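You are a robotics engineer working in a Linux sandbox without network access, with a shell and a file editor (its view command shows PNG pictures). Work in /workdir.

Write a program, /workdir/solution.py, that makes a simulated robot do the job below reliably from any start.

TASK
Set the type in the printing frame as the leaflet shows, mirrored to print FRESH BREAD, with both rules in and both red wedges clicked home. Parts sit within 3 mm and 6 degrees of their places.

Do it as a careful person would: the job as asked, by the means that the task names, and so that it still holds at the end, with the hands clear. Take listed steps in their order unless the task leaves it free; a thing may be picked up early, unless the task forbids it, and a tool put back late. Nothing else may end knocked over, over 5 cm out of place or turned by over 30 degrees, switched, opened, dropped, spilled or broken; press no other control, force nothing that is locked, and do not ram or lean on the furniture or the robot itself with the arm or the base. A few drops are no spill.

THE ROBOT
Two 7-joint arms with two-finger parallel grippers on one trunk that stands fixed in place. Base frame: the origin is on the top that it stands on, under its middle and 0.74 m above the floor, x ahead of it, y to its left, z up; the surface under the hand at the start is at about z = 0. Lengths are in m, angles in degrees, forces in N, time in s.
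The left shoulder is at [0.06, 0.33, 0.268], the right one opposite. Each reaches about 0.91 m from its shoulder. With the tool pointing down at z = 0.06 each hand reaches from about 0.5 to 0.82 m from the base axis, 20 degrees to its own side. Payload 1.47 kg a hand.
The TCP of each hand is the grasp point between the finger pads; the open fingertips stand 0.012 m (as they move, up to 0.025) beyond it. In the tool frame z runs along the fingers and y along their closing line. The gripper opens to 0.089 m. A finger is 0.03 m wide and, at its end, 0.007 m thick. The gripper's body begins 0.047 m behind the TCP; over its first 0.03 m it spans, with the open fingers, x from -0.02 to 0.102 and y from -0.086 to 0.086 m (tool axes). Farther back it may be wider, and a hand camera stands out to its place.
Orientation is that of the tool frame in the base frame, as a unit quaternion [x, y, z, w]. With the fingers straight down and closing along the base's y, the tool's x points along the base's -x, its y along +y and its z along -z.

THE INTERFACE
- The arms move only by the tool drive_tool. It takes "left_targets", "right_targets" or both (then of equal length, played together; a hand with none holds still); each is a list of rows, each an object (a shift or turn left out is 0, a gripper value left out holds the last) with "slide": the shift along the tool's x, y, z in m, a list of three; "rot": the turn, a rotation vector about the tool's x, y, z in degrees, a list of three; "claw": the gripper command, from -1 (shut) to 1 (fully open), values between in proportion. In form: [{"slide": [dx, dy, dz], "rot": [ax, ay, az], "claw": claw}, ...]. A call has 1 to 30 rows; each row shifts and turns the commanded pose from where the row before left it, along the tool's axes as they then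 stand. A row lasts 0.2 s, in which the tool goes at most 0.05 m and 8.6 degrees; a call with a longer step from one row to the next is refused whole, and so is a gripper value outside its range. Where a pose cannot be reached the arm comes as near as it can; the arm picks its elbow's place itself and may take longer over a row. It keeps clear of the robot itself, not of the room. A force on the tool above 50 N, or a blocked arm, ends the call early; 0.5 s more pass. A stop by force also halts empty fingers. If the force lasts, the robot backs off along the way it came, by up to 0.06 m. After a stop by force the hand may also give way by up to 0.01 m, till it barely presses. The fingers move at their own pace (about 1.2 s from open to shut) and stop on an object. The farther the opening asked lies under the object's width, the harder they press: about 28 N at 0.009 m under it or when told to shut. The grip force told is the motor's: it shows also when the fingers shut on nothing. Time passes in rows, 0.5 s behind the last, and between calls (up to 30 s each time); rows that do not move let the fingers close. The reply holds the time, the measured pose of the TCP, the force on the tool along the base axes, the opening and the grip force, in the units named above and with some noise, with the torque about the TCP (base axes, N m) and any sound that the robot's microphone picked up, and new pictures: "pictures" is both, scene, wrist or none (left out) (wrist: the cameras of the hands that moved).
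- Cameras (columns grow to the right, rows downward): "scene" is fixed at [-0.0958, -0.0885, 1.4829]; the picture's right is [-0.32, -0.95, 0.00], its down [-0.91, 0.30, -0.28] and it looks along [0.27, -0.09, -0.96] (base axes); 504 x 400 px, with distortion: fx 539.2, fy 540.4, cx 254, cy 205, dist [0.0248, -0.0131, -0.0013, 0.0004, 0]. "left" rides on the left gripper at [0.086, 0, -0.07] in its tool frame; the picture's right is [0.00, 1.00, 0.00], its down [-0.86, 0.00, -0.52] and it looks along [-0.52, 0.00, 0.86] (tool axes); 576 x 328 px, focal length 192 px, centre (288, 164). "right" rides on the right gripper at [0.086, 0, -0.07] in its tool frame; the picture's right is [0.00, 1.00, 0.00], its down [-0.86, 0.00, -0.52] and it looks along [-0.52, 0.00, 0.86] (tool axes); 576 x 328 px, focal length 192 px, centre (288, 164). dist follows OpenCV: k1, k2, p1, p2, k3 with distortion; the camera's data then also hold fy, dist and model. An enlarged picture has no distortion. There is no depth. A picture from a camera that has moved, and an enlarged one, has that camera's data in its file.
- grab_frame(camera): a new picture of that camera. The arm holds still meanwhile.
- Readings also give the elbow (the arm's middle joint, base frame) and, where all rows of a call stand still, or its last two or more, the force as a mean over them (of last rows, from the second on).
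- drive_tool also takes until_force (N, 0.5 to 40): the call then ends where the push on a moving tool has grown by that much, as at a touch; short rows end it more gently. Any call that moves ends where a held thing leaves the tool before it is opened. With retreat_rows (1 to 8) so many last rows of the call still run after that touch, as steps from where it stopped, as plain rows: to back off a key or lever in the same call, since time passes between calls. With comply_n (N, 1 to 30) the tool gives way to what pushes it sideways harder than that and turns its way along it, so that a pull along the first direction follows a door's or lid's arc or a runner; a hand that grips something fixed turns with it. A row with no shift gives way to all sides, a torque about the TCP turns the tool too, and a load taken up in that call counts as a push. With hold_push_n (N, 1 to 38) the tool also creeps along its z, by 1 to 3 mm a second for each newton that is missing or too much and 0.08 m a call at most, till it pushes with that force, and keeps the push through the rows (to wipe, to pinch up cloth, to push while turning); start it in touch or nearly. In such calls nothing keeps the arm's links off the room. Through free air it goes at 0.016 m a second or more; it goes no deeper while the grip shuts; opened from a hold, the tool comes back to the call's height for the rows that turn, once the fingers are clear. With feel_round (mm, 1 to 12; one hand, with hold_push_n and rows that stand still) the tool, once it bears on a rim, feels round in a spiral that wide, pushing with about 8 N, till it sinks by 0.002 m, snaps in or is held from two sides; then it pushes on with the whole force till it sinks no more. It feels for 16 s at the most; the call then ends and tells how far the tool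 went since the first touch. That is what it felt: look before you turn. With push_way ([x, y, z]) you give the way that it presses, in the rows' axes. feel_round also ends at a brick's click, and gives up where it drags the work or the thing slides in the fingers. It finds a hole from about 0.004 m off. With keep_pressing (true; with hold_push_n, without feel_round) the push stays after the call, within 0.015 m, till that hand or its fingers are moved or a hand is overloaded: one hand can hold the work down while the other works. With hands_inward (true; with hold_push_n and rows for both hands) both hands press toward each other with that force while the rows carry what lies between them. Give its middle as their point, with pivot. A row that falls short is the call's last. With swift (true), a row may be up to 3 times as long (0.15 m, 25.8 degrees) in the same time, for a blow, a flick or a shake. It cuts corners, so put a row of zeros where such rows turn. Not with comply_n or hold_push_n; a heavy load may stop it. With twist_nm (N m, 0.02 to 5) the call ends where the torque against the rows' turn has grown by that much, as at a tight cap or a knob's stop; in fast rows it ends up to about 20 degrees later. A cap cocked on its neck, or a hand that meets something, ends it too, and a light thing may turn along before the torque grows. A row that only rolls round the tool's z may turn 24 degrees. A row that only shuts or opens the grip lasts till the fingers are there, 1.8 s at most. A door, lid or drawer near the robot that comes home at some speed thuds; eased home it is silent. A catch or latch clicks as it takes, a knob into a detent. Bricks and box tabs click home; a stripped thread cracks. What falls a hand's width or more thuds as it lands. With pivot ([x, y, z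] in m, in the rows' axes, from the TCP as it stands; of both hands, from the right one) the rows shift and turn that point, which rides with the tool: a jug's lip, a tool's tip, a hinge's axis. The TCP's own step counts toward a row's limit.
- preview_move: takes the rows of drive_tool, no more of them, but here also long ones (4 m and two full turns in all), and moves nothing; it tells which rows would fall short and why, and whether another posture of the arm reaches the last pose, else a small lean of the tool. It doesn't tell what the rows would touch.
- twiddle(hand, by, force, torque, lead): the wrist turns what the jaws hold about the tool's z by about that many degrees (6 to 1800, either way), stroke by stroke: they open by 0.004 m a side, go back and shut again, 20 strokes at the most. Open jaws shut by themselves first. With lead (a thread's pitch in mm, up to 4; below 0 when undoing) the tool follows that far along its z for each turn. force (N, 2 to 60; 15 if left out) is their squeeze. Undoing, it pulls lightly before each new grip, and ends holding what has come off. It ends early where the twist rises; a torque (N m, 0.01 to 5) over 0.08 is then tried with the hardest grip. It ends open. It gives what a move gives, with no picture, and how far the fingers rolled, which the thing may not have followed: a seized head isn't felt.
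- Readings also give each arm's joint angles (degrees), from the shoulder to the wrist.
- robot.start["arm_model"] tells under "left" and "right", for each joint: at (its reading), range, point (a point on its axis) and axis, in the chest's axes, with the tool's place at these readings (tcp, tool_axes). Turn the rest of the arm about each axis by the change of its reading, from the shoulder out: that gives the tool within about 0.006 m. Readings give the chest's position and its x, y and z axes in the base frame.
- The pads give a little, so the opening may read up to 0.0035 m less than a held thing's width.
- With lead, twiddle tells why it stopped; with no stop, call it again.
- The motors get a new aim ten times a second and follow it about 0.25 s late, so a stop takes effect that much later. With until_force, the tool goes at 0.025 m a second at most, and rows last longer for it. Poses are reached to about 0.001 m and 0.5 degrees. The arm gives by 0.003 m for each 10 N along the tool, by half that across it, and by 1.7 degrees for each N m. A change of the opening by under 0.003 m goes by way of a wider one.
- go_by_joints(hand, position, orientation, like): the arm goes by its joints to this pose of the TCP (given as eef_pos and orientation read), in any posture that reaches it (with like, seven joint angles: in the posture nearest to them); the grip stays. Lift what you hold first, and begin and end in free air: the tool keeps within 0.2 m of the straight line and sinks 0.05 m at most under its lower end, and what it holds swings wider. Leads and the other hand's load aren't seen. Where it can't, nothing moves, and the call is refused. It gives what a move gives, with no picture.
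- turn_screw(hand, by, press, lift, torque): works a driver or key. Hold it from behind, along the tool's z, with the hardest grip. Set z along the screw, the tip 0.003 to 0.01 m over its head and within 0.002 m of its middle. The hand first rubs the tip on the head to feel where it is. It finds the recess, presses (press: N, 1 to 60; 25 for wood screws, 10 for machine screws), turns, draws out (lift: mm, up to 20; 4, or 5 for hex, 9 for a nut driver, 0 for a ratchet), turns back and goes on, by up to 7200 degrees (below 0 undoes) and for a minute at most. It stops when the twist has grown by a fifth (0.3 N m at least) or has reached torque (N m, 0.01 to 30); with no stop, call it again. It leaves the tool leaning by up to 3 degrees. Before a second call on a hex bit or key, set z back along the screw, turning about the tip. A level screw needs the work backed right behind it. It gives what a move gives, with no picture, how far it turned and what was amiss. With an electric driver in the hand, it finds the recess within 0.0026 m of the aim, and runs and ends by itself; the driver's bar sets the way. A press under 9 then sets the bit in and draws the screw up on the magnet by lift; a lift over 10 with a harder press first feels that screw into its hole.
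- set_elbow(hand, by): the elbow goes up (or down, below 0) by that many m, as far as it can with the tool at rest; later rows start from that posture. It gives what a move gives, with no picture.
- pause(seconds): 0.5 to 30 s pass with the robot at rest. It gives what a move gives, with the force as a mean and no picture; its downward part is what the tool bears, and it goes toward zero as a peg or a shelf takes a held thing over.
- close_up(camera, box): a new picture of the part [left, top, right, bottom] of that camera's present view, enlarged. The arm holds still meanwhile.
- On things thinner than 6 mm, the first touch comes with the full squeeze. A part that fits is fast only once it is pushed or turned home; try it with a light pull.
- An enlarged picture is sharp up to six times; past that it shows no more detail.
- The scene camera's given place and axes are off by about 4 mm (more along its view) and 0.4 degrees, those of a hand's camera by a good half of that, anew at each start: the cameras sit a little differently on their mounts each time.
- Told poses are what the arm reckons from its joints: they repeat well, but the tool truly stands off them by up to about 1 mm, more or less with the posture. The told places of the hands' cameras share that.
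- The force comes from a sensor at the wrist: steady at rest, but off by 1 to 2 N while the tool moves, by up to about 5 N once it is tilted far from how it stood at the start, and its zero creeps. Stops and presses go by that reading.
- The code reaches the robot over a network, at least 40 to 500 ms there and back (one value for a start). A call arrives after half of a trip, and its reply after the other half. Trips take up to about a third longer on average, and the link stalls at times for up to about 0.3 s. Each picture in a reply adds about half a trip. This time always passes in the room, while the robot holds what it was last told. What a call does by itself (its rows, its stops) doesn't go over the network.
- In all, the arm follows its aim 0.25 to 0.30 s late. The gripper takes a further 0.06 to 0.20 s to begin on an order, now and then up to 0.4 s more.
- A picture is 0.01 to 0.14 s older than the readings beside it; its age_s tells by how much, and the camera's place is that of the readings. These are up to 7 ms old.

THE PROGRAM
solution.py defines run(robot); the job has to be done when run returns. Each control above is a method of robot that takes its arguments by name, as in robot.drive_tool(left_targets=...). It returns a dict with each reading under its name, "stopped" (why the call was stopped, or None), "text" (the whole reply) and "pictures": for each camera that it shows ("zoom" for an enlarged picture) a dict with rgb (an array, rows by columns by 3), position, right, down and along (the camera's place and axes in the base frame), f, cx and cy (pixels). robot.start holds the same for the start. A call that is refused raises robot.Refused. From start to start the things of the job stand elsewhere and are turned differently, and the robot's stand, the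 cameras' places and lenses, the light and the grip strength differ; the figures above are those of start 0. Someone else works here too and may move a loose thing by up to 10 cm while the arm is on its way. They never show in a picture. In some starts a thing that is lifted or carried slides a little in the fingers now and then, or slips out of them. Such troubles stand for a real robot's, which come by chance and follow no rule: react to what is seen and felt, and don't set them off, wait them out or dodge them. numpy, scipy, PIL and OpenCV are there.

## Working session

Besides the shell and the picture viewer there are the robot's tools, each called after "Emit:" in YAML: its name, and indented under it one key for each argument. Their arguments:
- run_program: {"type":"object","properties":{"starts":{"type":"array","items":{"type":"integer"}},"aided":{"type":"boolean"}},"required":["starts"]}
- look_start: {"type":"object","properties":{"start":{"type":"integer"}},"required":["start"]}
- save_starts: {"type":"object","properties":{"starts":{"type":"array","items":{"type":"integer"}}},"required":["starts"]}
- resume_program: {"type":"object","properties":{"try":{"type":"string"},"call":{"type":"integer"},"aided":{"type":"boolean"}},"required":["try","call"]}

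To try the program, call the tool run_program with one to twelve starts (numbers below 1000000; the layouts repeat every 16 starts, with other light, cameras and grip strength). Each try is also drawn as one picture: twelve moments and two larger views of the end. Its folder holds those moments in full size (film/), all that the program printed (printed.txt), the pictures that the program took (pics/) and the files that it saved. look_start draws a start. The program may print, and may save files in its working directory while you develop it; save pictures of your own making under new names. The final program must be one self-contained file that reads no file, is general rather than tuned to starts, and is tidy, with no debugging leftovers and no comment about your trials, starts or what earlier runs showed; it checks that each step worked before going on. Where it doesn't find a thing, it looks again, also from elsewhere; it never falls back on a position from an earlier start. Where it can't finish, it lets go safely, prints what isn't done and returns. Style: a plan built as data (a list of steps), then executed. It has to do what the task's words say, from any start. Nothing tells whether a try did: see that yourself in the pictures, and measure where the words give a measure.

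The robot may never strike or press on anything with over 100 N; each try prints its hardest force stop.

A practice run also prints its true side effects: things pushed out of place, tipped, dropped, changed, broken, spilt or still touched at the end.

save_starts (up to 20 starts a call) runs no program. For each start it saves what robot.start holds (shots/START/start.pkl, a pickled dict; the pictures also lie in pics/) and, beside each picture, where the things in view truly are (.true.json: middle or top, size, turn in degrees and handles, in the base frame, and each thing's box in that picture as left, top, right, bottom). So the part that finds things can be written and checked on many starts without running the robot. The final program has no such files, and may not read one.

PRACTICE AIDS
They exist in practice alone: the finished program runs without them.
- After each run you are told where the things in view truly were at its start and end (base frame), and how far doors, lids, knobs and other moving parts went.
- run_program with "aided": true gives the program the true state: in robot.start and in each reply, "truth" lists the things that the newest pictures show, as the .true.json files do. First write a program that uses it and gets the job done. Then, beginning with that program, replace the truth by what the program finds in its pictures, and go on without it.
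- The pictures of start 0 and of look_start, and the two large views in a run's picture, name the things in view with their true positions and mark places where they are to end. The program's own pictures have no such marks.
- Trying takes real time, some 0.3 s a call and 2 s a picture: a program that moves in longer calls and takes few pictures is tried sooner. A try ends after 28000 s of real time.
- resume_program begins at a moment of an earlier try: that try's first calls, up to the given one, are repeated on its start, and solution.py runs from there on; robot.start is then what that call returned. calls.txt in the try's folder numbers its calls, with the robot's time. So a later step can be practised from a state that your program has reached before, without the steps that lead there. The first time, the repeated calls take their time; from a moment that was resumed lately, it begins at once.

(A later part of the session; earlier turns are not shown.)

```bash
cd /workdir/dev; sed -n 1,330p p6_job.py
```

```text
# ---------------------------------------------------------------- the job

HIGH = 0.32         # a height of the TCP that clears everything
HOVER = 0.045       # how far short of a grasp the hand stops to look
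SPARE = 0.011       # how much wider than a part the fingers open
TIPPING = -30       # the tool's lean for taking a part that it is to turn up by a right angle
PARK = (55, 0.36, HIGH)
ALIKE = (0.12, 0.12, 0.12, 0.055)   # how far the columns of two poses may differ for them to count as one
TURNS, PITCHES = (0, 90, 180, 270), (0, -12, 12, -24, 24)
MAKESHIFTS = [list(product((-15, 15, -28, 28), [0.007], [0.0])),
              list(product((0, -15, 15, -28, 28), (0.007, 0.0042), (0.0, -0.009, 0.009)))]

# Where the hands look from, round by round: bearing toward their own side, radius and height.
LOOKOUTS = [[(-50, 0.38, HIGH), (0, 0.36, HIGH), (50, 0.36, HIGH)],
            [(-25, 0.26, HIGH), (25, 0.26, HIGH)],
            [(-70, 0.28, HIGH), (-25, 0.48, HIGH), (25, 0.48, HIGH), (80, 0.30, HIGH)]]


def behind(tool, height):
    """The tool drawn back along the fingers until it stands that much higher."""
    return tool @ pose_of((0, 0, height / tool[2, 2]))


def raised(pose, height):
    return shifted(pose, (0, 0, height))


def carrying_height(kind):
    """Low, so that a part that slips has no long fall, yet clear of the set type even if it sags."""
    return 0.039 + 0.06 * SIZES[kind][0]


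@dataclass(frozen=True)
class Hold:
    """A way to grip a part that lies on some face: the tool's turn against it, and its lean.

    The other entries make do in a tight spot: pads aslant to the part, a shallow grip, or one off the middle.
    """
    kind: str
    face: str
    turn: int
    pitch: int
    slant: int = 0
    depth: float = 0.007
    slide: float = 0.0

    @property
    def width(self):
        return laid(self.kind, self.face)[1][1 if self.turn % 180 == 0 else 0]

    @property
    def tool(self):
        """The tool's pose in the part's frame before the fingers close."""
        return self.tool_at(self.slant)

    @property
    def closed(self):
        """The same once the pads have squared the part."""
        return self.tool_at(0)

    def tool_at(self, slant):
        """The fingers keep clear of where a letter's right neighbour will be."""
        pose, (width, _, height) = laid(self.kind, self.face)
        depth = self.depth + np.abs(np.sin(np.radians([self.pitch, self.slant]))) @ (-0.006, self.width / 2)
        if self.pitch == TIPPING:
            tip = np.maximum(carry(pose, (0, 0, 0.0125)), (-1, -1, max(0.008, height - 0.03)))
        elif self.face == 'foot':
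            tip = (min(0.0, width / 2 - 0.0165) if self.turn % 180 == 0 else 0.0, 0, SIZES[self.kind][2] - depth)
        else:
            tip = (0, 0, height - depth)
        return (inverse(pose) @ pose_of(tip, self.turn) @ DOWN @ pose_of(pitch=self.pitch, roll=slant)
                @ pose_of((self.slide, 0, -fingertip(self.width))))


@dataclass(frozen=True, eq=False)
class Move:
    """An arm takes a part from one pose to another."""
    strain: float
    arm: Arm
    part: Part
    hold: Hold
    start: np.ndarray
    end: np.ndarray = None


def easiest_first(moves):
    return sorted((move for move in moves if move.strain < np.inf), key=lambda move: move.strain)


class Job:
    def __init__(self, robot, places):
        self.places = places
        self.arms = [Arm(robot, side) for side in ('left', 'right')]
        self.table = Table([arm.shoulder for arm in self.arms])
        self.shunned = []       # (arm, tool pose) pairs that came to nothing with the part at hand

    # ------------------------------------------------------------ getting about

    def other(self, arm):
        return self.arms[arm is self.arms[0]]

    def shun(self, arm, tool, message, spot=None):
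        """Notes a tool pose that is not to be tried again; returns the trouble to raise."""
        self.shunned.append((arm, tool))
        return Trouble(message, spot)

    def room(self, arm, tools, opening, but=None):
        """The least gaps that the arm leaves to the tall things and to the low ones, in any of these tool poses."""
        hands, forearms = zip(*(arm.boxes(tool, opening) for tool in tools))
        return np.array([min(clearance(sum(hands, []), self.table.tall()), clearance(forearms, self.table.backdrop())),
                         clearance(sum(hands, []), self.table.low(but))])

    def route(self, arm, tool, beyond=(), tries=2):
        """Tool poses that lead, as low as may be, clear of everything to a pose, within reach of those beyond."""
        start, goal = arm.stance(), arm.stance(tool)
        needed = np.minimum((0.015, 0.006), self.room(arm, [arm.tool, tool], arm.opening) - 0.002)
        level = max(start[HEIGHT], goal[HEIGHT])
        groups = [] if self.table.leaflet is None else [[[start, goal]]]
        for height in [level] + [h for h in (0.13, 0.2, HIGH) if h > level] if groups else [HIGH]:
            groups.append([[start, np.r_[start[BEARING], radius or start[RADIUS], height, first[TWIST:]],
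                            np.r_[goal[BEARING], radius or goal[RADIUS], height, second[TWIST:]], goal]
                           for radius in (None, 0.36, 0.28, 0.21)
                           for first, second in ((start, goal), (goal, goal), (start, start))])
        for ways in groups:
            clear = (poses for poses in (arm.swing(way) or [tool] for way in ways)
                     if (self.room(arm, poses, arm.opening) >= needed).all())
            for poses in islice(clear, tries):
                if arm.reaches([*poses, *beyond]):
                    return poses
        return None

    def go(self, arm, tool, tries=12):
        """Takes a hand to a pose, if there is a way."""
        poses = self.route(arm, tool, tries=tries)
        if poses is None:
            return False
        ran = arm.follow(poses)
        self.check_load(arm)
        if not ran or gap_between(arm.tool, tool)[0] > 0.01:
            raise self.shun(arm, tool, f'the {arm.side} hand was stopped on its way')
        return True

    def travel(self, arm, tool):
        self.make_way(arm)
        if not self.go(arm, tool):
            raise self.shun(arm, tool, f'the {arm.side} hand finds no clear way')

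    def visit(self, stops):
        """Takes the open hands to one (arm, tool pose) after another, leaving out those without a way."""
        for arm, tool in stops:
            self.make_way(arm)
            if self.go(arm, tool, tries=2):
                if arm.opening < WIDEST - 0.005:
                    arm.open_to(WIDEST)
                yield arm

    def lookout(self, arm, bearing, radius, height):
        return arm.tool_at([arm.sign * bearing, radius, height, 0, 0, 15, 0])

    def park(self, arm):
        spot = self.lookout(arm, *PARK)
        if distance(arm.tool, spot) > 0.02 and not self.go(arm, spot):
            raise Trouble(f'the {arm.side} hand cannot get out of the way')
        if arm.swivel > 30:
            arm.straighten()

    def make_way(self, arm):
        self.park(self.other(arm))

    def inmost_first(self):
        return sorted(self.arms, key=lambda arm: arm.sign * arm.tool[1, 3])

    def clear_hands(self):
        for arm in self.inmost_first()[::-1]:
            self.park(arm)

    def strain(self, arm, tool, opening, but=None):
        """How awkward a tool pose is for the arm; infinite where it is out of the question."""
        stance = arm.stance(tool)
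        across = -arm.sign * stance[BEARING]
        reach, apart = (distance(carry(tool, (0, 0, -0.25)), one.shoulder) for one in (arm, self.other(arm)))
        if (abs(stance[TWIST]) > 165 or tool[2, 2] > -0.4 or not 0.175 < reach < 0.71 or apart < 0.22
                or (across > 76 and reach > 0.42)
                or any(one is arm and (np.abs(pose - tool) < ALIKE).all() for one, pose in self.shunned)
                or self.room(arm, [tool], opening, but).min() < -0.0005):
            return np.inf
        tight = 0.02 - clearance(gripper_boxes(tool, opening), self.table.tall())
        return ((stance[TWIST] / 150) ** 2 + np.linalg.norm(stance[4:]) / 8 + 100 * max(0, tight)
                + 40 * max(0, 0.22 - reach, 0.26 - apart) + 20 * max(0, reach - 0.62) + max(0, across - 68) / 4)

    def viewpoints(self, arms, target, pitches=(0, 20), heights=(0.22, 0.26, 0.32)):
        """Easy poses from which a hand's camera looks at a target, one to a side, as (arm, tool pose)."""
        stops = []
        for turn in TURNS:
            options = []
            for arm, pitch, height in product(arms, pitches, heights):
                tool = pose_of(yaw=yaw_of(target) + turn) @ DOWN @ pose_of(pitch=pitch)
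                camera = tool @ arm.camera
                ray = camera[:3, 2] - 0.12 * camera[:3, 1]
                tool[:3, 3] = target[:3, 3] + ray * (height / ray[2]) - camera[:3, 3]
                if self.room(arm, [tool], WIDEST).min() > 0.02:
                    options.append((self.strain(arm, tool, WIDEST) + 10 * height, arm, tool))
            stops += sorted(options, key=lambda option: option[0])[:1]
        return [(arm, tool) for cost, arm, tool in sorted(stops, key=lambda stop: stop[0]) if cost < np.inf]

    def circle(self, stops):
        """Visits viewpoints in the order that takes least turning."""
        return self.visit(sorted(stops, key=lambda stop: (stop[0].side, stop[0].stance(stop[1])[TWIST])))

    # ------------------------------------------------------------ finding things

    def find_frame(self):
        """Finds the frame by its yellow mark, and the leaflet behind it."""
        frames, views = [], []
        for lookout in sum(LOOKOUTS, []):
            for arm in self.visit((arm, self.lookout(arm, *lookout)) for arm in self.arms):
                views.append(arm.enlarge(np.r_[0, 0, arm.size], self.table.tall()))
                frames += [read_frame(views[-1], *mark) for mark in marks_in(views[-1])]
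            pose, support = max(frames, key=lambda reading: reading[1], default=(None, 0.0))
            if support > 0.6:
                self.table.frame = pose_of((*pose[:2, 3], 0), yaw_of(pose))
                score, foot = max((read_leaflet(view, self.table.frame) for view in views), key=lambda r: r[0])
                if score > 0.05:
                    self.table.leaflet = foot
                    return
        raise Trouble('the frame or the leaflet is nowhere to be seen')

    def calibrate(self, arm):
        """Learns how the hand's camera sits, by looking at the frame from all sides."""
        frame, sightings = self.table.frame, []
        for _ in self.circle(self.viewpoints([arm], frame)):
            view = arm.look(corners(frame_box(frame)), self.table.tall())
            fits = [fit(view, 'frame', frame @ pose_of((x, 0, 0)), (0.01, 0.01, 0.005, 0.5, 0.5, 2),
                        (0.006, 0.004, 0.002, 0.001, 0.001)) for x in (-0.006, 0, 0.006)]
            pose, support = max(fits, key=lambda result: result[1])
            if support > 0.55:
                sightings.append((view.told, inverse(view.camera) @ pose))
        if not sightings:
            raise Trouble(f'the {arm.side} camera gets no good look at the frame')
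        arm.mount, self.table.frame = calibrate(sightings, frame)

    def surplus(self, kind):
        """How many more loose parts of a kind are known than the empty places need."""
        wanted = [place for place in self.places if place.kind == kind and place not in self.table.set]
        return len(self.table.lying(kind)) - len(wanted)

    def missing(self):
        return [kind for kind in SIZES if self.surplus(kind) < 0]

    def identify(self, arm, sort, spot):
        """Takes a close look at a spot of the ground, and enters the part that lies there."""
        screens = self.table.tall()
        view = arm.look(around(spot, 0.04), screens)
        if sort == 'wedge':
            like, pose, support = read_wedge(view, spot)
            return self.table.note('wedge', pose) if like > 0.85 and support > 0.5 else None
        matches = match_type(view, spot)
        if distance(matches[0][2], spot) > 0.008:
            matches = match_type(view, matches[0][2][:3, 3])
        like, kind, pose, support = read_letter(view, matches)
        stretch = next((pose for score, kind, pose in matches[:2] if kind == 'rule' and score > 0.5), None)
        if like > 0.86 and support > 0.4:
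            return self.table.note(kind, pose)
        if stretch is None:
            return None
        view = arm.look(corners(box(stretch, (-0.16, -0.02, 0), (0.16, 0.02, 0.03))), screens)
        like, pose, support = read_rule(view, stretch)
        return self.table.note('rule', pose) if like > 0.8 and support > 0.4 else None

    def examine(self, sort, spot):
        """Looks from all sides at something that may have fallen over, and enters it if it is a missing part."""
        kinds = [kind for kind in self.missing() if (kind == 'wedge') == (sort == 'wedge')]
        stops = self.viewpoints(self.arms, pose_of(spot), (-12, 0, 20), (0.16, 0.2, 0.26)) if kinds else []
        area = around(spot, 0.12 if 'rule' in kinds else 0.05)
        views = [arm.look(area, self.table.tall()) for arm in self.circle(stops)]
        if views:
            like, pose, kind = max(((*read_fallen(views, kind, spot), kind) for kind in kinds), key=lambda r: r[0])
            if like > 0.75:
                self.table.note(kind, pose)

    def scan(self, arm, cells, wary=False):
        """Looks over the cells of the table that are in sight, window by window; returns the others.

        When wary, it takes in all of them, and reckons with parts that have fallen over or were misread.
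        """
        table, view = self.table, arm.outlook(self.table.tall())
        patches = cells[:, None] + np.c_[centred(0.056, 0.056), np.zeros(4)]
        pixels = view.project(patches)
        usable = (view.sees(patches.reshape(-1, 3)).reshape(-1, 4).all(1)
                  & (np.linalg.norm(cells[:, :2] - view.eye[:2], axis=1) < 1.1 * view.eye[2]))
        span = arm.size * np.clip(0.14 / view.eye[2], 1 / 3, 1)
        lows = np.array(list(product(np.linspace(0, 1, 13), repeat=2))) * (arm.size - span)
        within = usable & ((pixels.min(1) > lows[:, None]) & (pixels.max(1) < lows[:, None] + span)).all(2)
        unseen, suspects = np.ones(len(cells), bool), []
        doubted = [part for part in table.loose if wary and self.surplus(part.kind) > 0]
        while (wary or self.missing()) and (within & unseen).sum(1).max() >= min(6, 1 + unseen.sum() // 60):
            best = (within & unseen).sum(1).argmax()
            view = arm.enlarge(np.r_[lows[best], lows[best] + span], table.tall())
            table.views.append(view)
            low, high = cells[within[best], :2].min(0), cells[within[best], :2].max(0)
            area = (low + high) / 2, (high - low) / 2 + 0.02
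            fresh = (spot for spot in spots_in(view, *area) if not table.known(view.eye, spot[1], doubted))
            for sort, point in islice(fresh, 8):
                if wary and sort == 'wedge':
                    suspects.append((sort, point))
                else:
                    self.identify(arm, sort, table.ground_under(view.eye, point))
            suspects += lumps_in(view, *area, table.parts()) if wary else []
            unseen &= ~within[best]
        for sort, point in islice((spot for spot in suspects if not table.known(view.eye, spot[1])), 4):
            self.examine(sort, table.ground_under(view.eye, point))
        return cells[unseen]

    def find_parts(self, near=None):
        """Looks from one place after another until no part is missing, first about the spot near."""
        grid = np.array(list(product(np.arange(0, 0.7, 0.025), np.arange(-0.85, 0.86, 0.025), [0.022])))
        reach = np.min([np.linalg.norm(grid[:, :2] - arm.shoulder, axis=1) for arm in self.arms], 0)
        if near is not None:
            self.table.forget(near)
            cells = grid[(reach > 0.09) & (np.linalg.norm(grid[:, :2] - near[:2], axis=1) < 0.14)]
            for arm in self.visit(self.viewpoints(self.arms, pose_of((*near[:2], 0)))):
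                self.scan(arm, cells, wary=True)
                if not self.missing():
                    return
        for aside in (0, 10):
            cells = grid[(reach > 0.09) & (reach < 0.62)]
            stops = [(arm, self.lookout(arm, bearing + aside, radius, height))
                     for group in LOOKOUTS for arm in self.inmost_first() for bearing, radius, height in group]
```

```bash
cd /workdir/dev; sed -n 330,650p p6_job.py
```

```text
                     for group in LOOKOUTS for arm in self.inmost_first() for bearing, radius, height in group]
            for arm in self.visit(stop for stop in stops if self.missing()
                                  and any(distance(cell, stop[1]) < 0.3 for cell in cells)):
                cells = self.scan(arm, cells, wary=aside > 0 or near is not None)
        if self.missing():
            raise Lost('not found: ' + ', '.join(self.missing()))

    # ------------------------------------------------------------ choosing a way

    def grasps(self, part, lying, turns, pitches, makeshifts=((),)):
        """The ways to grip a part in some pose and nothing else, as moves without an end."""
        moves = []
        for spin in (0, 180) if part.kind in ('rule', 'wedge') else (0,):
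            pose = levelled(part.kind, lying) @ pose_of(yaw=spin)
            for turn, pitch, makeshift in product(turns, pitches, makeshifts):
                hold = Hold(part.kind, face_of(pose), turn, pitch, *makeshift)
                if hold.width < 0.06 and self.fingers_fit(part, hold, pose):
                    moves += [Move(self.strain(arm, pose @ hold.tool, hold.width + SPARE, part), arm, part, hold, pose)
                              for arm in self.arms]
        return easiest_first(moves)

    def fingers_fit(self, part, hold, pose):
        """Whether the fingers can go round a part and close on it without touching anything else."""
        fingers = [finger for spare in (-0.004, SPARE) for finger in finger_boxes(pose @ hold.tool, hold.width + spare)]
        return clearance(fingers, self.table.low(part)) > -0.001

    def moves(self, grasps, end):
        """The grasps that can also put their part at the end."""
        return easiest_first(
            replace(move, end=end, strain=move.strain + self.strain(move.arm, end @ move.hold.closed,
                                                                    move.hold.width + 0.006, move.part))
            for move in grasps)

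    def doable(self, moves):
        """The first of the moves that its arm agrees to, or None."""
        refused = set()
        for move in islice((move for move in moves if (move.arm, move.hold) not in refused), 12):
            self.make_way(move.arm)
            first, last = move.start @ move.hold.tool, move.end @ move.hold.closed
            if not self.route(move.arm, behind(first, HOVER), [first]):
                refused.add((move.arm, move.hold))
            elif self.route(move.arm, raised(last, HOVER), [last]):
                return move
        return None

    def bare_spots(self, part, face, goal):
        """Poses for a part on the bare table, those on its way to the goal first."""
        spots = sorted((spot for spot in product(np.arange(0.14, 0.5, 0.03), np.arange(-0.54, 0.55, 0.03))
                        if all(distance(spot, arm.shoulder) > 0.23 for arm in self.arms)),
                       key=lambda spot: distance(spot, part.pose) + distance(spot, goal))
        pose, size = laid(part.kind, face)
        for spot, yaw in product(spots, range(0, 360, 45)):
            ground = pose_of((*spot, 0), yaw)
            others = self.table.tall() + [other for other in self.table.low(part) if other is not self.table.top]
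            if (clearance([part_box(part.kind, ground @ pose)], others) > 0.025
                    and self.table.bare(ground, size[:2] / 2 + 0.015)):
                yield ground @ pose

    def leads_on(self, part, rest, goal):
        """Whether a part would be easy to take to the goal from a resting place, or else to turn up."""
        if face_of(rest) == 'foot':
            return any(move.strain < 2.5 for move in self.moves(self.grasps(part, rest, (0, 180), (0,)), goal))
        return any(move.strain < 6 and (FACES[face] @ move.hold.tool)[2, 2] < -0.4
                   for move in self.grasps(part, rest, TURNS, (TIPPING,))
                   for face in better_faces(part.kind, move.hold.face))

    def detours(self, part, goal):
        """Moves that lay a part where it is better off: a quarter turn nearer to upright, or easier to take."""
        face = face_of(part.pose)
        plans = [(new, (TIPPING,), [()]) for new in better_faces(part.kind, face)]
        for new, pitches, makeshifts in plans + [(face, PITCHES, makeshifts) for makeshifts in ([()], *MAKESHIFTS)]:
            grasps = self.grasps(part, part.pose, TURNS, pitches, makeshifts)[:40]
            options = (self.moves(grasps, rest)[:3] for rest in islice(self.bare_spots(part, new, goal), 600))
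            good = (moves for moves in options if moves and self.leads_on(part, moves[0].end, goal))
            for moves in islice(good, 5 if grasps and new != face else 40 if grasps else 0):
                yield from moves

    # ------------------------------------------------------------ handling

    def check_load(self, arm):
        if arm.load and arm.opening < 0.006:
            kind, arm.load = arm.load.kind, None
            arm.rise(0.002)     # the robot ends a move at the loss, if it has not done so yet
            raise Trouble(f'the {kind} slipped out of the fingers', arm.tool[:3, 3])

    def sight_part(self, arm, part):
        """Looks at a loose part anew; returns what lies there now, if anything."""
        self.table.loose.remove(part)
        middle, half = part.box
        if tilt_of(levelled(part.kind, part.pose)) > 8:
            like, pose = fit_sketch([arm.look(corners((middle, half + 0.015)))], part.kind, part.pose, height=0.0005)
            return self.table.note(part.kind, pose) if like > 0.75 else None
        if part.kind != 'rule':
            return self.identify(arm, 'wedge' if part.kind == 'wedge' else 'type', part.pose[:3, 3])
        like, pose, support = read_rule(arm.look(corners((middle, half + [0.025, 0.01, 0]))), part.pose)
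        return self.table.note('rule', pose) if like > 0.7 and support > (0.15 if like > 0.88 else 0.4) else None

    def pick(self, move):
        """Looks at the part once more from close by, grips it and lifts it."""
        arm, hold, spot = move.arm, move.hold, move.start[:3, 3]
        arm.open_to(hold.width + SPARE)
        self.travel(arm, behind(move.start @ hold.tool, HOVER))
        part = self.sight_part(arm, move.part)
        if part is None or part.kind != hold.kind:
            raise Trouble(f'the {hold.kind} is no longer where it was', spot)
        seen = levelled(part.kind, part.pose)
        if part.kind in ('rule', 'wedge') and gap_between(seen, move.start)[1] > 120:
            seen = seen @ pose_of(yaw=180)
        tool = seen @ hold.tool
        if (gap_between(seen, move.start)[1] > 20 or not self.fingers_fit(part, hold, seen)
                or self.room(arm, [tool], hold.width + SPARE, part).min() < -0.002):
            raise Trouble(f'the {hold.kind} lies otherwise than it did')
        arm.follow([behind(tool, HOVER - 0.01), behind(tool, 0.018)], 0.01)
        arm.settle(behind(tool, 0.018))
        touched = not arm.follow([tool], 0.003, until_force=6)
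        there = gap_between(arm.tool, tool)[0] < 0.003
        if there:
            arm.open_to(0)
            if -0.004 < arm.opening - hold.width < (0.008 if hold.slant else 0.002):
                self.table.loose.remove(part)
                arm.load = Part(part.kind, inverse(hold.closed))
                lift = max(carrying_height(part.kind) - footing(part.kind, seen)[2, 3], 0.02)
                arm.follow([raised(tool, lift)], 0.012)
                return self.check_load(arm)
            arm.open_to(hold.width + SPARE)
        arm.follow([behind(tool, HOVER)], 0.012)
        if there or touched:
            raise self.shun(arm, tool, f'the fingers missed the {hold.kind}', spot)
        raise self.shun(arm, tool, f'the {arm.side} hand falls short of the {hold.kind}')

    def let_go(self, arm, spare):
        """Opens the fingers a little and draws them back; returns the part where it is thought to be."""
        part = Part(arm.load.kind, arm.tool @ arm.load.pose)
        arm.load = None
        arm.open_to(arm.opening + 0.001 + spare)
        arm.rise(HOVER)
        return part

    def lower(self, arm, rest):
        """Lowers the held part toward a resting place until it touches, and lets go of it."""
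        arm.follow([raised(rest, -0.006) @ inverse(arm.load.pose)], 0.002, until_force=4)
        self.check_load(arm)
        self.table.note(self.let_go(arm, SPARE).kind, rest)

    def put_down(self, arm, rest):
        tool = rest @ inverse(arm.load.pose)
        self.travel(arm, raised(tool, carrying_height(arm.load.kind)))
        arm.follow([raised(tool, 0.022)], 0.01)
        self.lower(arm, rest)

    def unload(self, tries=16):
        """Lifts low hands clear and puts down what one still holds, on a bare spot if it can; returns where."""
        for arm in self.arms:
            lowest = min(corners(a_box)[:, 2].min() for a_box in arm.boxes(arm.tool, arm.opening)[0])
            if lowest < 0.037:
                arm.rise(0.04 - lowest)
                self.check_load(arm)
            if arm.load:
                part, grip = Part(arm.load.kind, arm.tool @ arm.load.pose), inverse(arm.load.pose)
                rests = (rest for rest in self.bare_spots(part, face_of(part.pose), part.pose)
                         if self.strain(arm, rest @ grip, arm.opening) < 5)
                for rest in islice(rests, tries):
                    if self.route(arm, raised(rest @ grip, HOVER), [rest @ grip]):
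                        self.put_down(arm, rest)
                        return rest[:3, 3]
                self.lower(arm, raised(part.pose, -footing(part.kind, part.pose)[2, 3]))
                return part.pose[:3, 3]
        return None

    # ------------------------------------------------------------ setting the type

    def sight_frame(self, arm, place=None):
        """The frame as the hand's camera sees it, as a whole or about a place."""
        frame = self.table.frame
        x, reach = (place.x, max(0.07, SIZES[place.kind][0] / 2 + 0.03)) if place else (0.0, 0.11)
        area = box(frame, (max(x - reach, -0.11), -0.095, 0.019), (min(x + reach, 0.11), 0.095, 0.019))
        others = self.table.parts() + ([part_box(arm.load.kind, arm.tool @ arm.load.pose)] if arm.load else [])
        return fit(arm.look(corners(area), self.table.tall()), 'frame', frame,
                   (0.0015, 0.0015, 0.0007, 0.15, 0.15, 0.3), (0.003, 0.002, 0.001, 0.001), others)[0]

    def sight_load(self, arm):
        """Sees how the part sits in the fingers."""
        kind, guess = arm.load.kind, arm.tool @ arm.load.pose
        middle, half = part_box(kind, guess)
        view = arm.look(corners((middle, half + [0.02 if kind == 'rule' else 0.007, 0.005, 0.005])))
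        rocking, pitches = (1, (0,)) if kind == 'wedge' else (3, (0, -7, 7, -14, 14))
        pose, support = best_fit(view, kind, guess, (0.004, 0.001, 0.002, 0.7, rocking, 0.7), SHIFTS, pitches)
        if support < (0.3 if kind == 'wedge' else 0.45):
            raise Trouble(f'the {kind} does not sit in the fingers as it should')
        arm.load.pose = inverse(arm.tool) @ pose

    def enter(self, arm, place):
        """Lowers the held part into the mouth of its pocket; returns the part's pose once seated."""
        aside = pose_of((-0.0035 if place.kind in GLYPHS else 0.0, 0, 0))
        slack, force = ((0.0004, 0.0004, 0.001, 0.25), 4) if place.kind == 'rule' else ((0.001, 0.0005, 0.001, 0.8), 8)
        for _ in range(3):
            self.sight_load(arm)
            frame = self.sight_frame(arm, place)
            entry = place.pose(frame) @ aside @ inverse(arm.load.pose)
            if clearance(finger_boxes(entry, arm.opening), [frame_box(frame)]) < -0.003:
                raise Trouble(f'the {place.kind} sits too deep in the fingers')
            arm.follow([raised(entry, 0.028)], 0.005)
            arm.settle(raised(entry, 0.028))
            arm.follow([raised(entry, 0.015)], 0.004, until_force=6)
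            arm.settle(raised(entry, 0.014), slack, 6)
            arm.follow([raised(arm.tool, entry[2, 3] + 0.003 - arm.tool[2, 3])], 0.0012, until_force=force)
            self.check_load(arm)
            if arm.tool[2, 3] - entry[2, 3] > 0.007:
                arm.drive([{}] * 3, hold_push_n=8, feel_round=2.5, push_way=(-arm.tool[2, :3]).tolist())
                self.check_load(arm)
            if arm.tool[2, 3] - entry[2, 3] < 0.007:
                return place.pose(frame)
            arm.rise(0.024)
            self.check_load(arm)
        raise self.shun(arm, entry, f'{place} does not go in')

    def close_gap(self, arm, seat):
        """Slides the held letter along its row, just off the floor, up to its neighbour."""
        for _ in range(3):
            x, _, z = carry(inverse(seat), (arm.tool @ arm.load.pose)[:3, 3])
            if x > -0.0012:
                return
            arm.follow([raised(arm.tool, 0.003 - z)] if z < 0.0015 else [], 0.002)
            arm.follow([shifted(arm.tool, seat[:3, 0] * (0.0003 - x))], 0.001, until_force=5)
            self.check_load(arm)

    def press_home(self, arm):
        """Presses a wedge down until it clicks; where no click is heard, tries it with a light pull."""
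        for force in (20, 35):
            if not arm.clicked:
                arm.follow([raised(arm.tool, -0.02)], 0.001, until_force=force)
        if not arm.clicked and arm.follow([raised(arm.tool, 0.007)], 0.001, until_force=5):
            raise Trouble('the wedge does not click home')

    def insert(self, arm, place):
        """Sets the held part in its pocket: a letter next to its neighbour, a wedge clicked home."""
        above = raised(place.pose(self.table.frame), carrying_height(place.kind) - FRAME_FLOOR)
        self.travel(arm, above @ inverse(arm.load.pose))
        arm.clicked = False
        seat = self.enter(arm, place)
        if place.kind in GLYPHS:
            self.close_gap(arm, seat)
        if not arm.clicked:
            arm.follow([raised(arm.tool, -0.008)], 0.0012, until_force=4)
        if place.kind == 'wedge':
            self.press_home(arm)
        return self.let_go(arm, 0.006)

    def shows_seated(self, view, frame, place):
        """Whether a picture shows the part of a place sitting in it."""
        part, seat = self.table.set[place], place.pose(frame)
        part.pose, support = best_fit(view, part.kind, part.pose, (0.003, 0.002, 0.002, 2, 2, 3), SHIFTS,
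                                      others=self.table.parts(part) + [frame_box(frame)])
        if part.kind not in GLYPHS and gap_between(seat, part.pose)[1] > 90:
            seat = seat @ pose_of(yaw=180)
        off = carry(inverse(seat), part.box[0][:3, 3]) - [0, 0, part.box[1][2] + 0.0008]
        return support > 0.4 and (np.abs(off) < [0.0024, 0.0022, 0.0024]).all() and gap_between(seat, part.pose)[1] < 4

    def sits_well(self, arm, place):
        """Takes a close look at a part in the frame, and tells whether it sits in its place."""
        frame, (middle, half) = self.sight_frame(arm, place), self.table.set[place].box
        return self.shows_seated(arm.look(corners((middle, half + 0.008))), frame, place)

    def bring(self, place):
        """Moves a part of the right kind one leg on; tells whether it now sits in its place."""
        goal, parts = place.pose(self.table.frame), self.table.lying(place.kind)
        parts = [part for part in parts if self.table.on_frame(part.pose[:3, 3])] or parts
        upright = [part for part in parts if face_of(part.pose) == 'foot']
        move = self.doable(self.moves([grasp for part in upright
                                       for grasp in self.grasps(part, part.pose, (0, 180), PITCHES[:3])], goal))
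        if move:
            self.pick(move)
            self.table.set[place] = self.insert(move.arm, place)
            if self.sits_well(move.arm, place) or move.arm.clicked:
                return True
            raise Trouble('it does not sit as it should', self.table.set.pop(place).pose[:3, 3])
        for part in reversed(upright or parts):
            move = self.doable(self.detours(part, goal))
            if move:
                self.pick(move)
                self.put_down(move.arm, move.end)
                return False
        self.shunned.clear()
        raise Trouble(f'the {place.kind} is out of reach', parts[0].pose[:3, 3])

    def set_part(self, place):
        """Brings a part to its place, taking stock again whenever something goes wrong."""
        trouble, spot, self.shunned = Trouble('it takes too many moves'), None, []
        for _ in range(14):
            try:
                rest = self.unload()
                spot = spot if rest is None else rest
                for arm in self.arms:
                    if arm.swivel > 60:
                        self.park(arm)
                self.find_parts(spot)
                spot = None
                if self.bring(place):
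                    return
            except Lost:
                raise
            except Trouble as error:
                trouble, spot = error, spot if error.spot is None else error.spot
                print(f'Trouble with {place}: {trouble}.')
        raise trouble

    def proofread(self):
        """Looks over the whole frame once more, and closer and from elsewhere at whatever seems amiss."""
        doubtful = self.places
        for arm in self.visit(self.viewpoints(self.arms, self.table.frame)):
            frame, view = self.sight_frame(arm), arm.look(corners(frame_box(self.table.frame)))
            doubtful = [place for place in doubtful
                        if not (self.shows_seated(view, frame, place) or self.sits_well(arm, place))]
            if not doubtful:
                return
        raise Trouble('out of place: ' + ', '.join(map(str, doubtful)))
```

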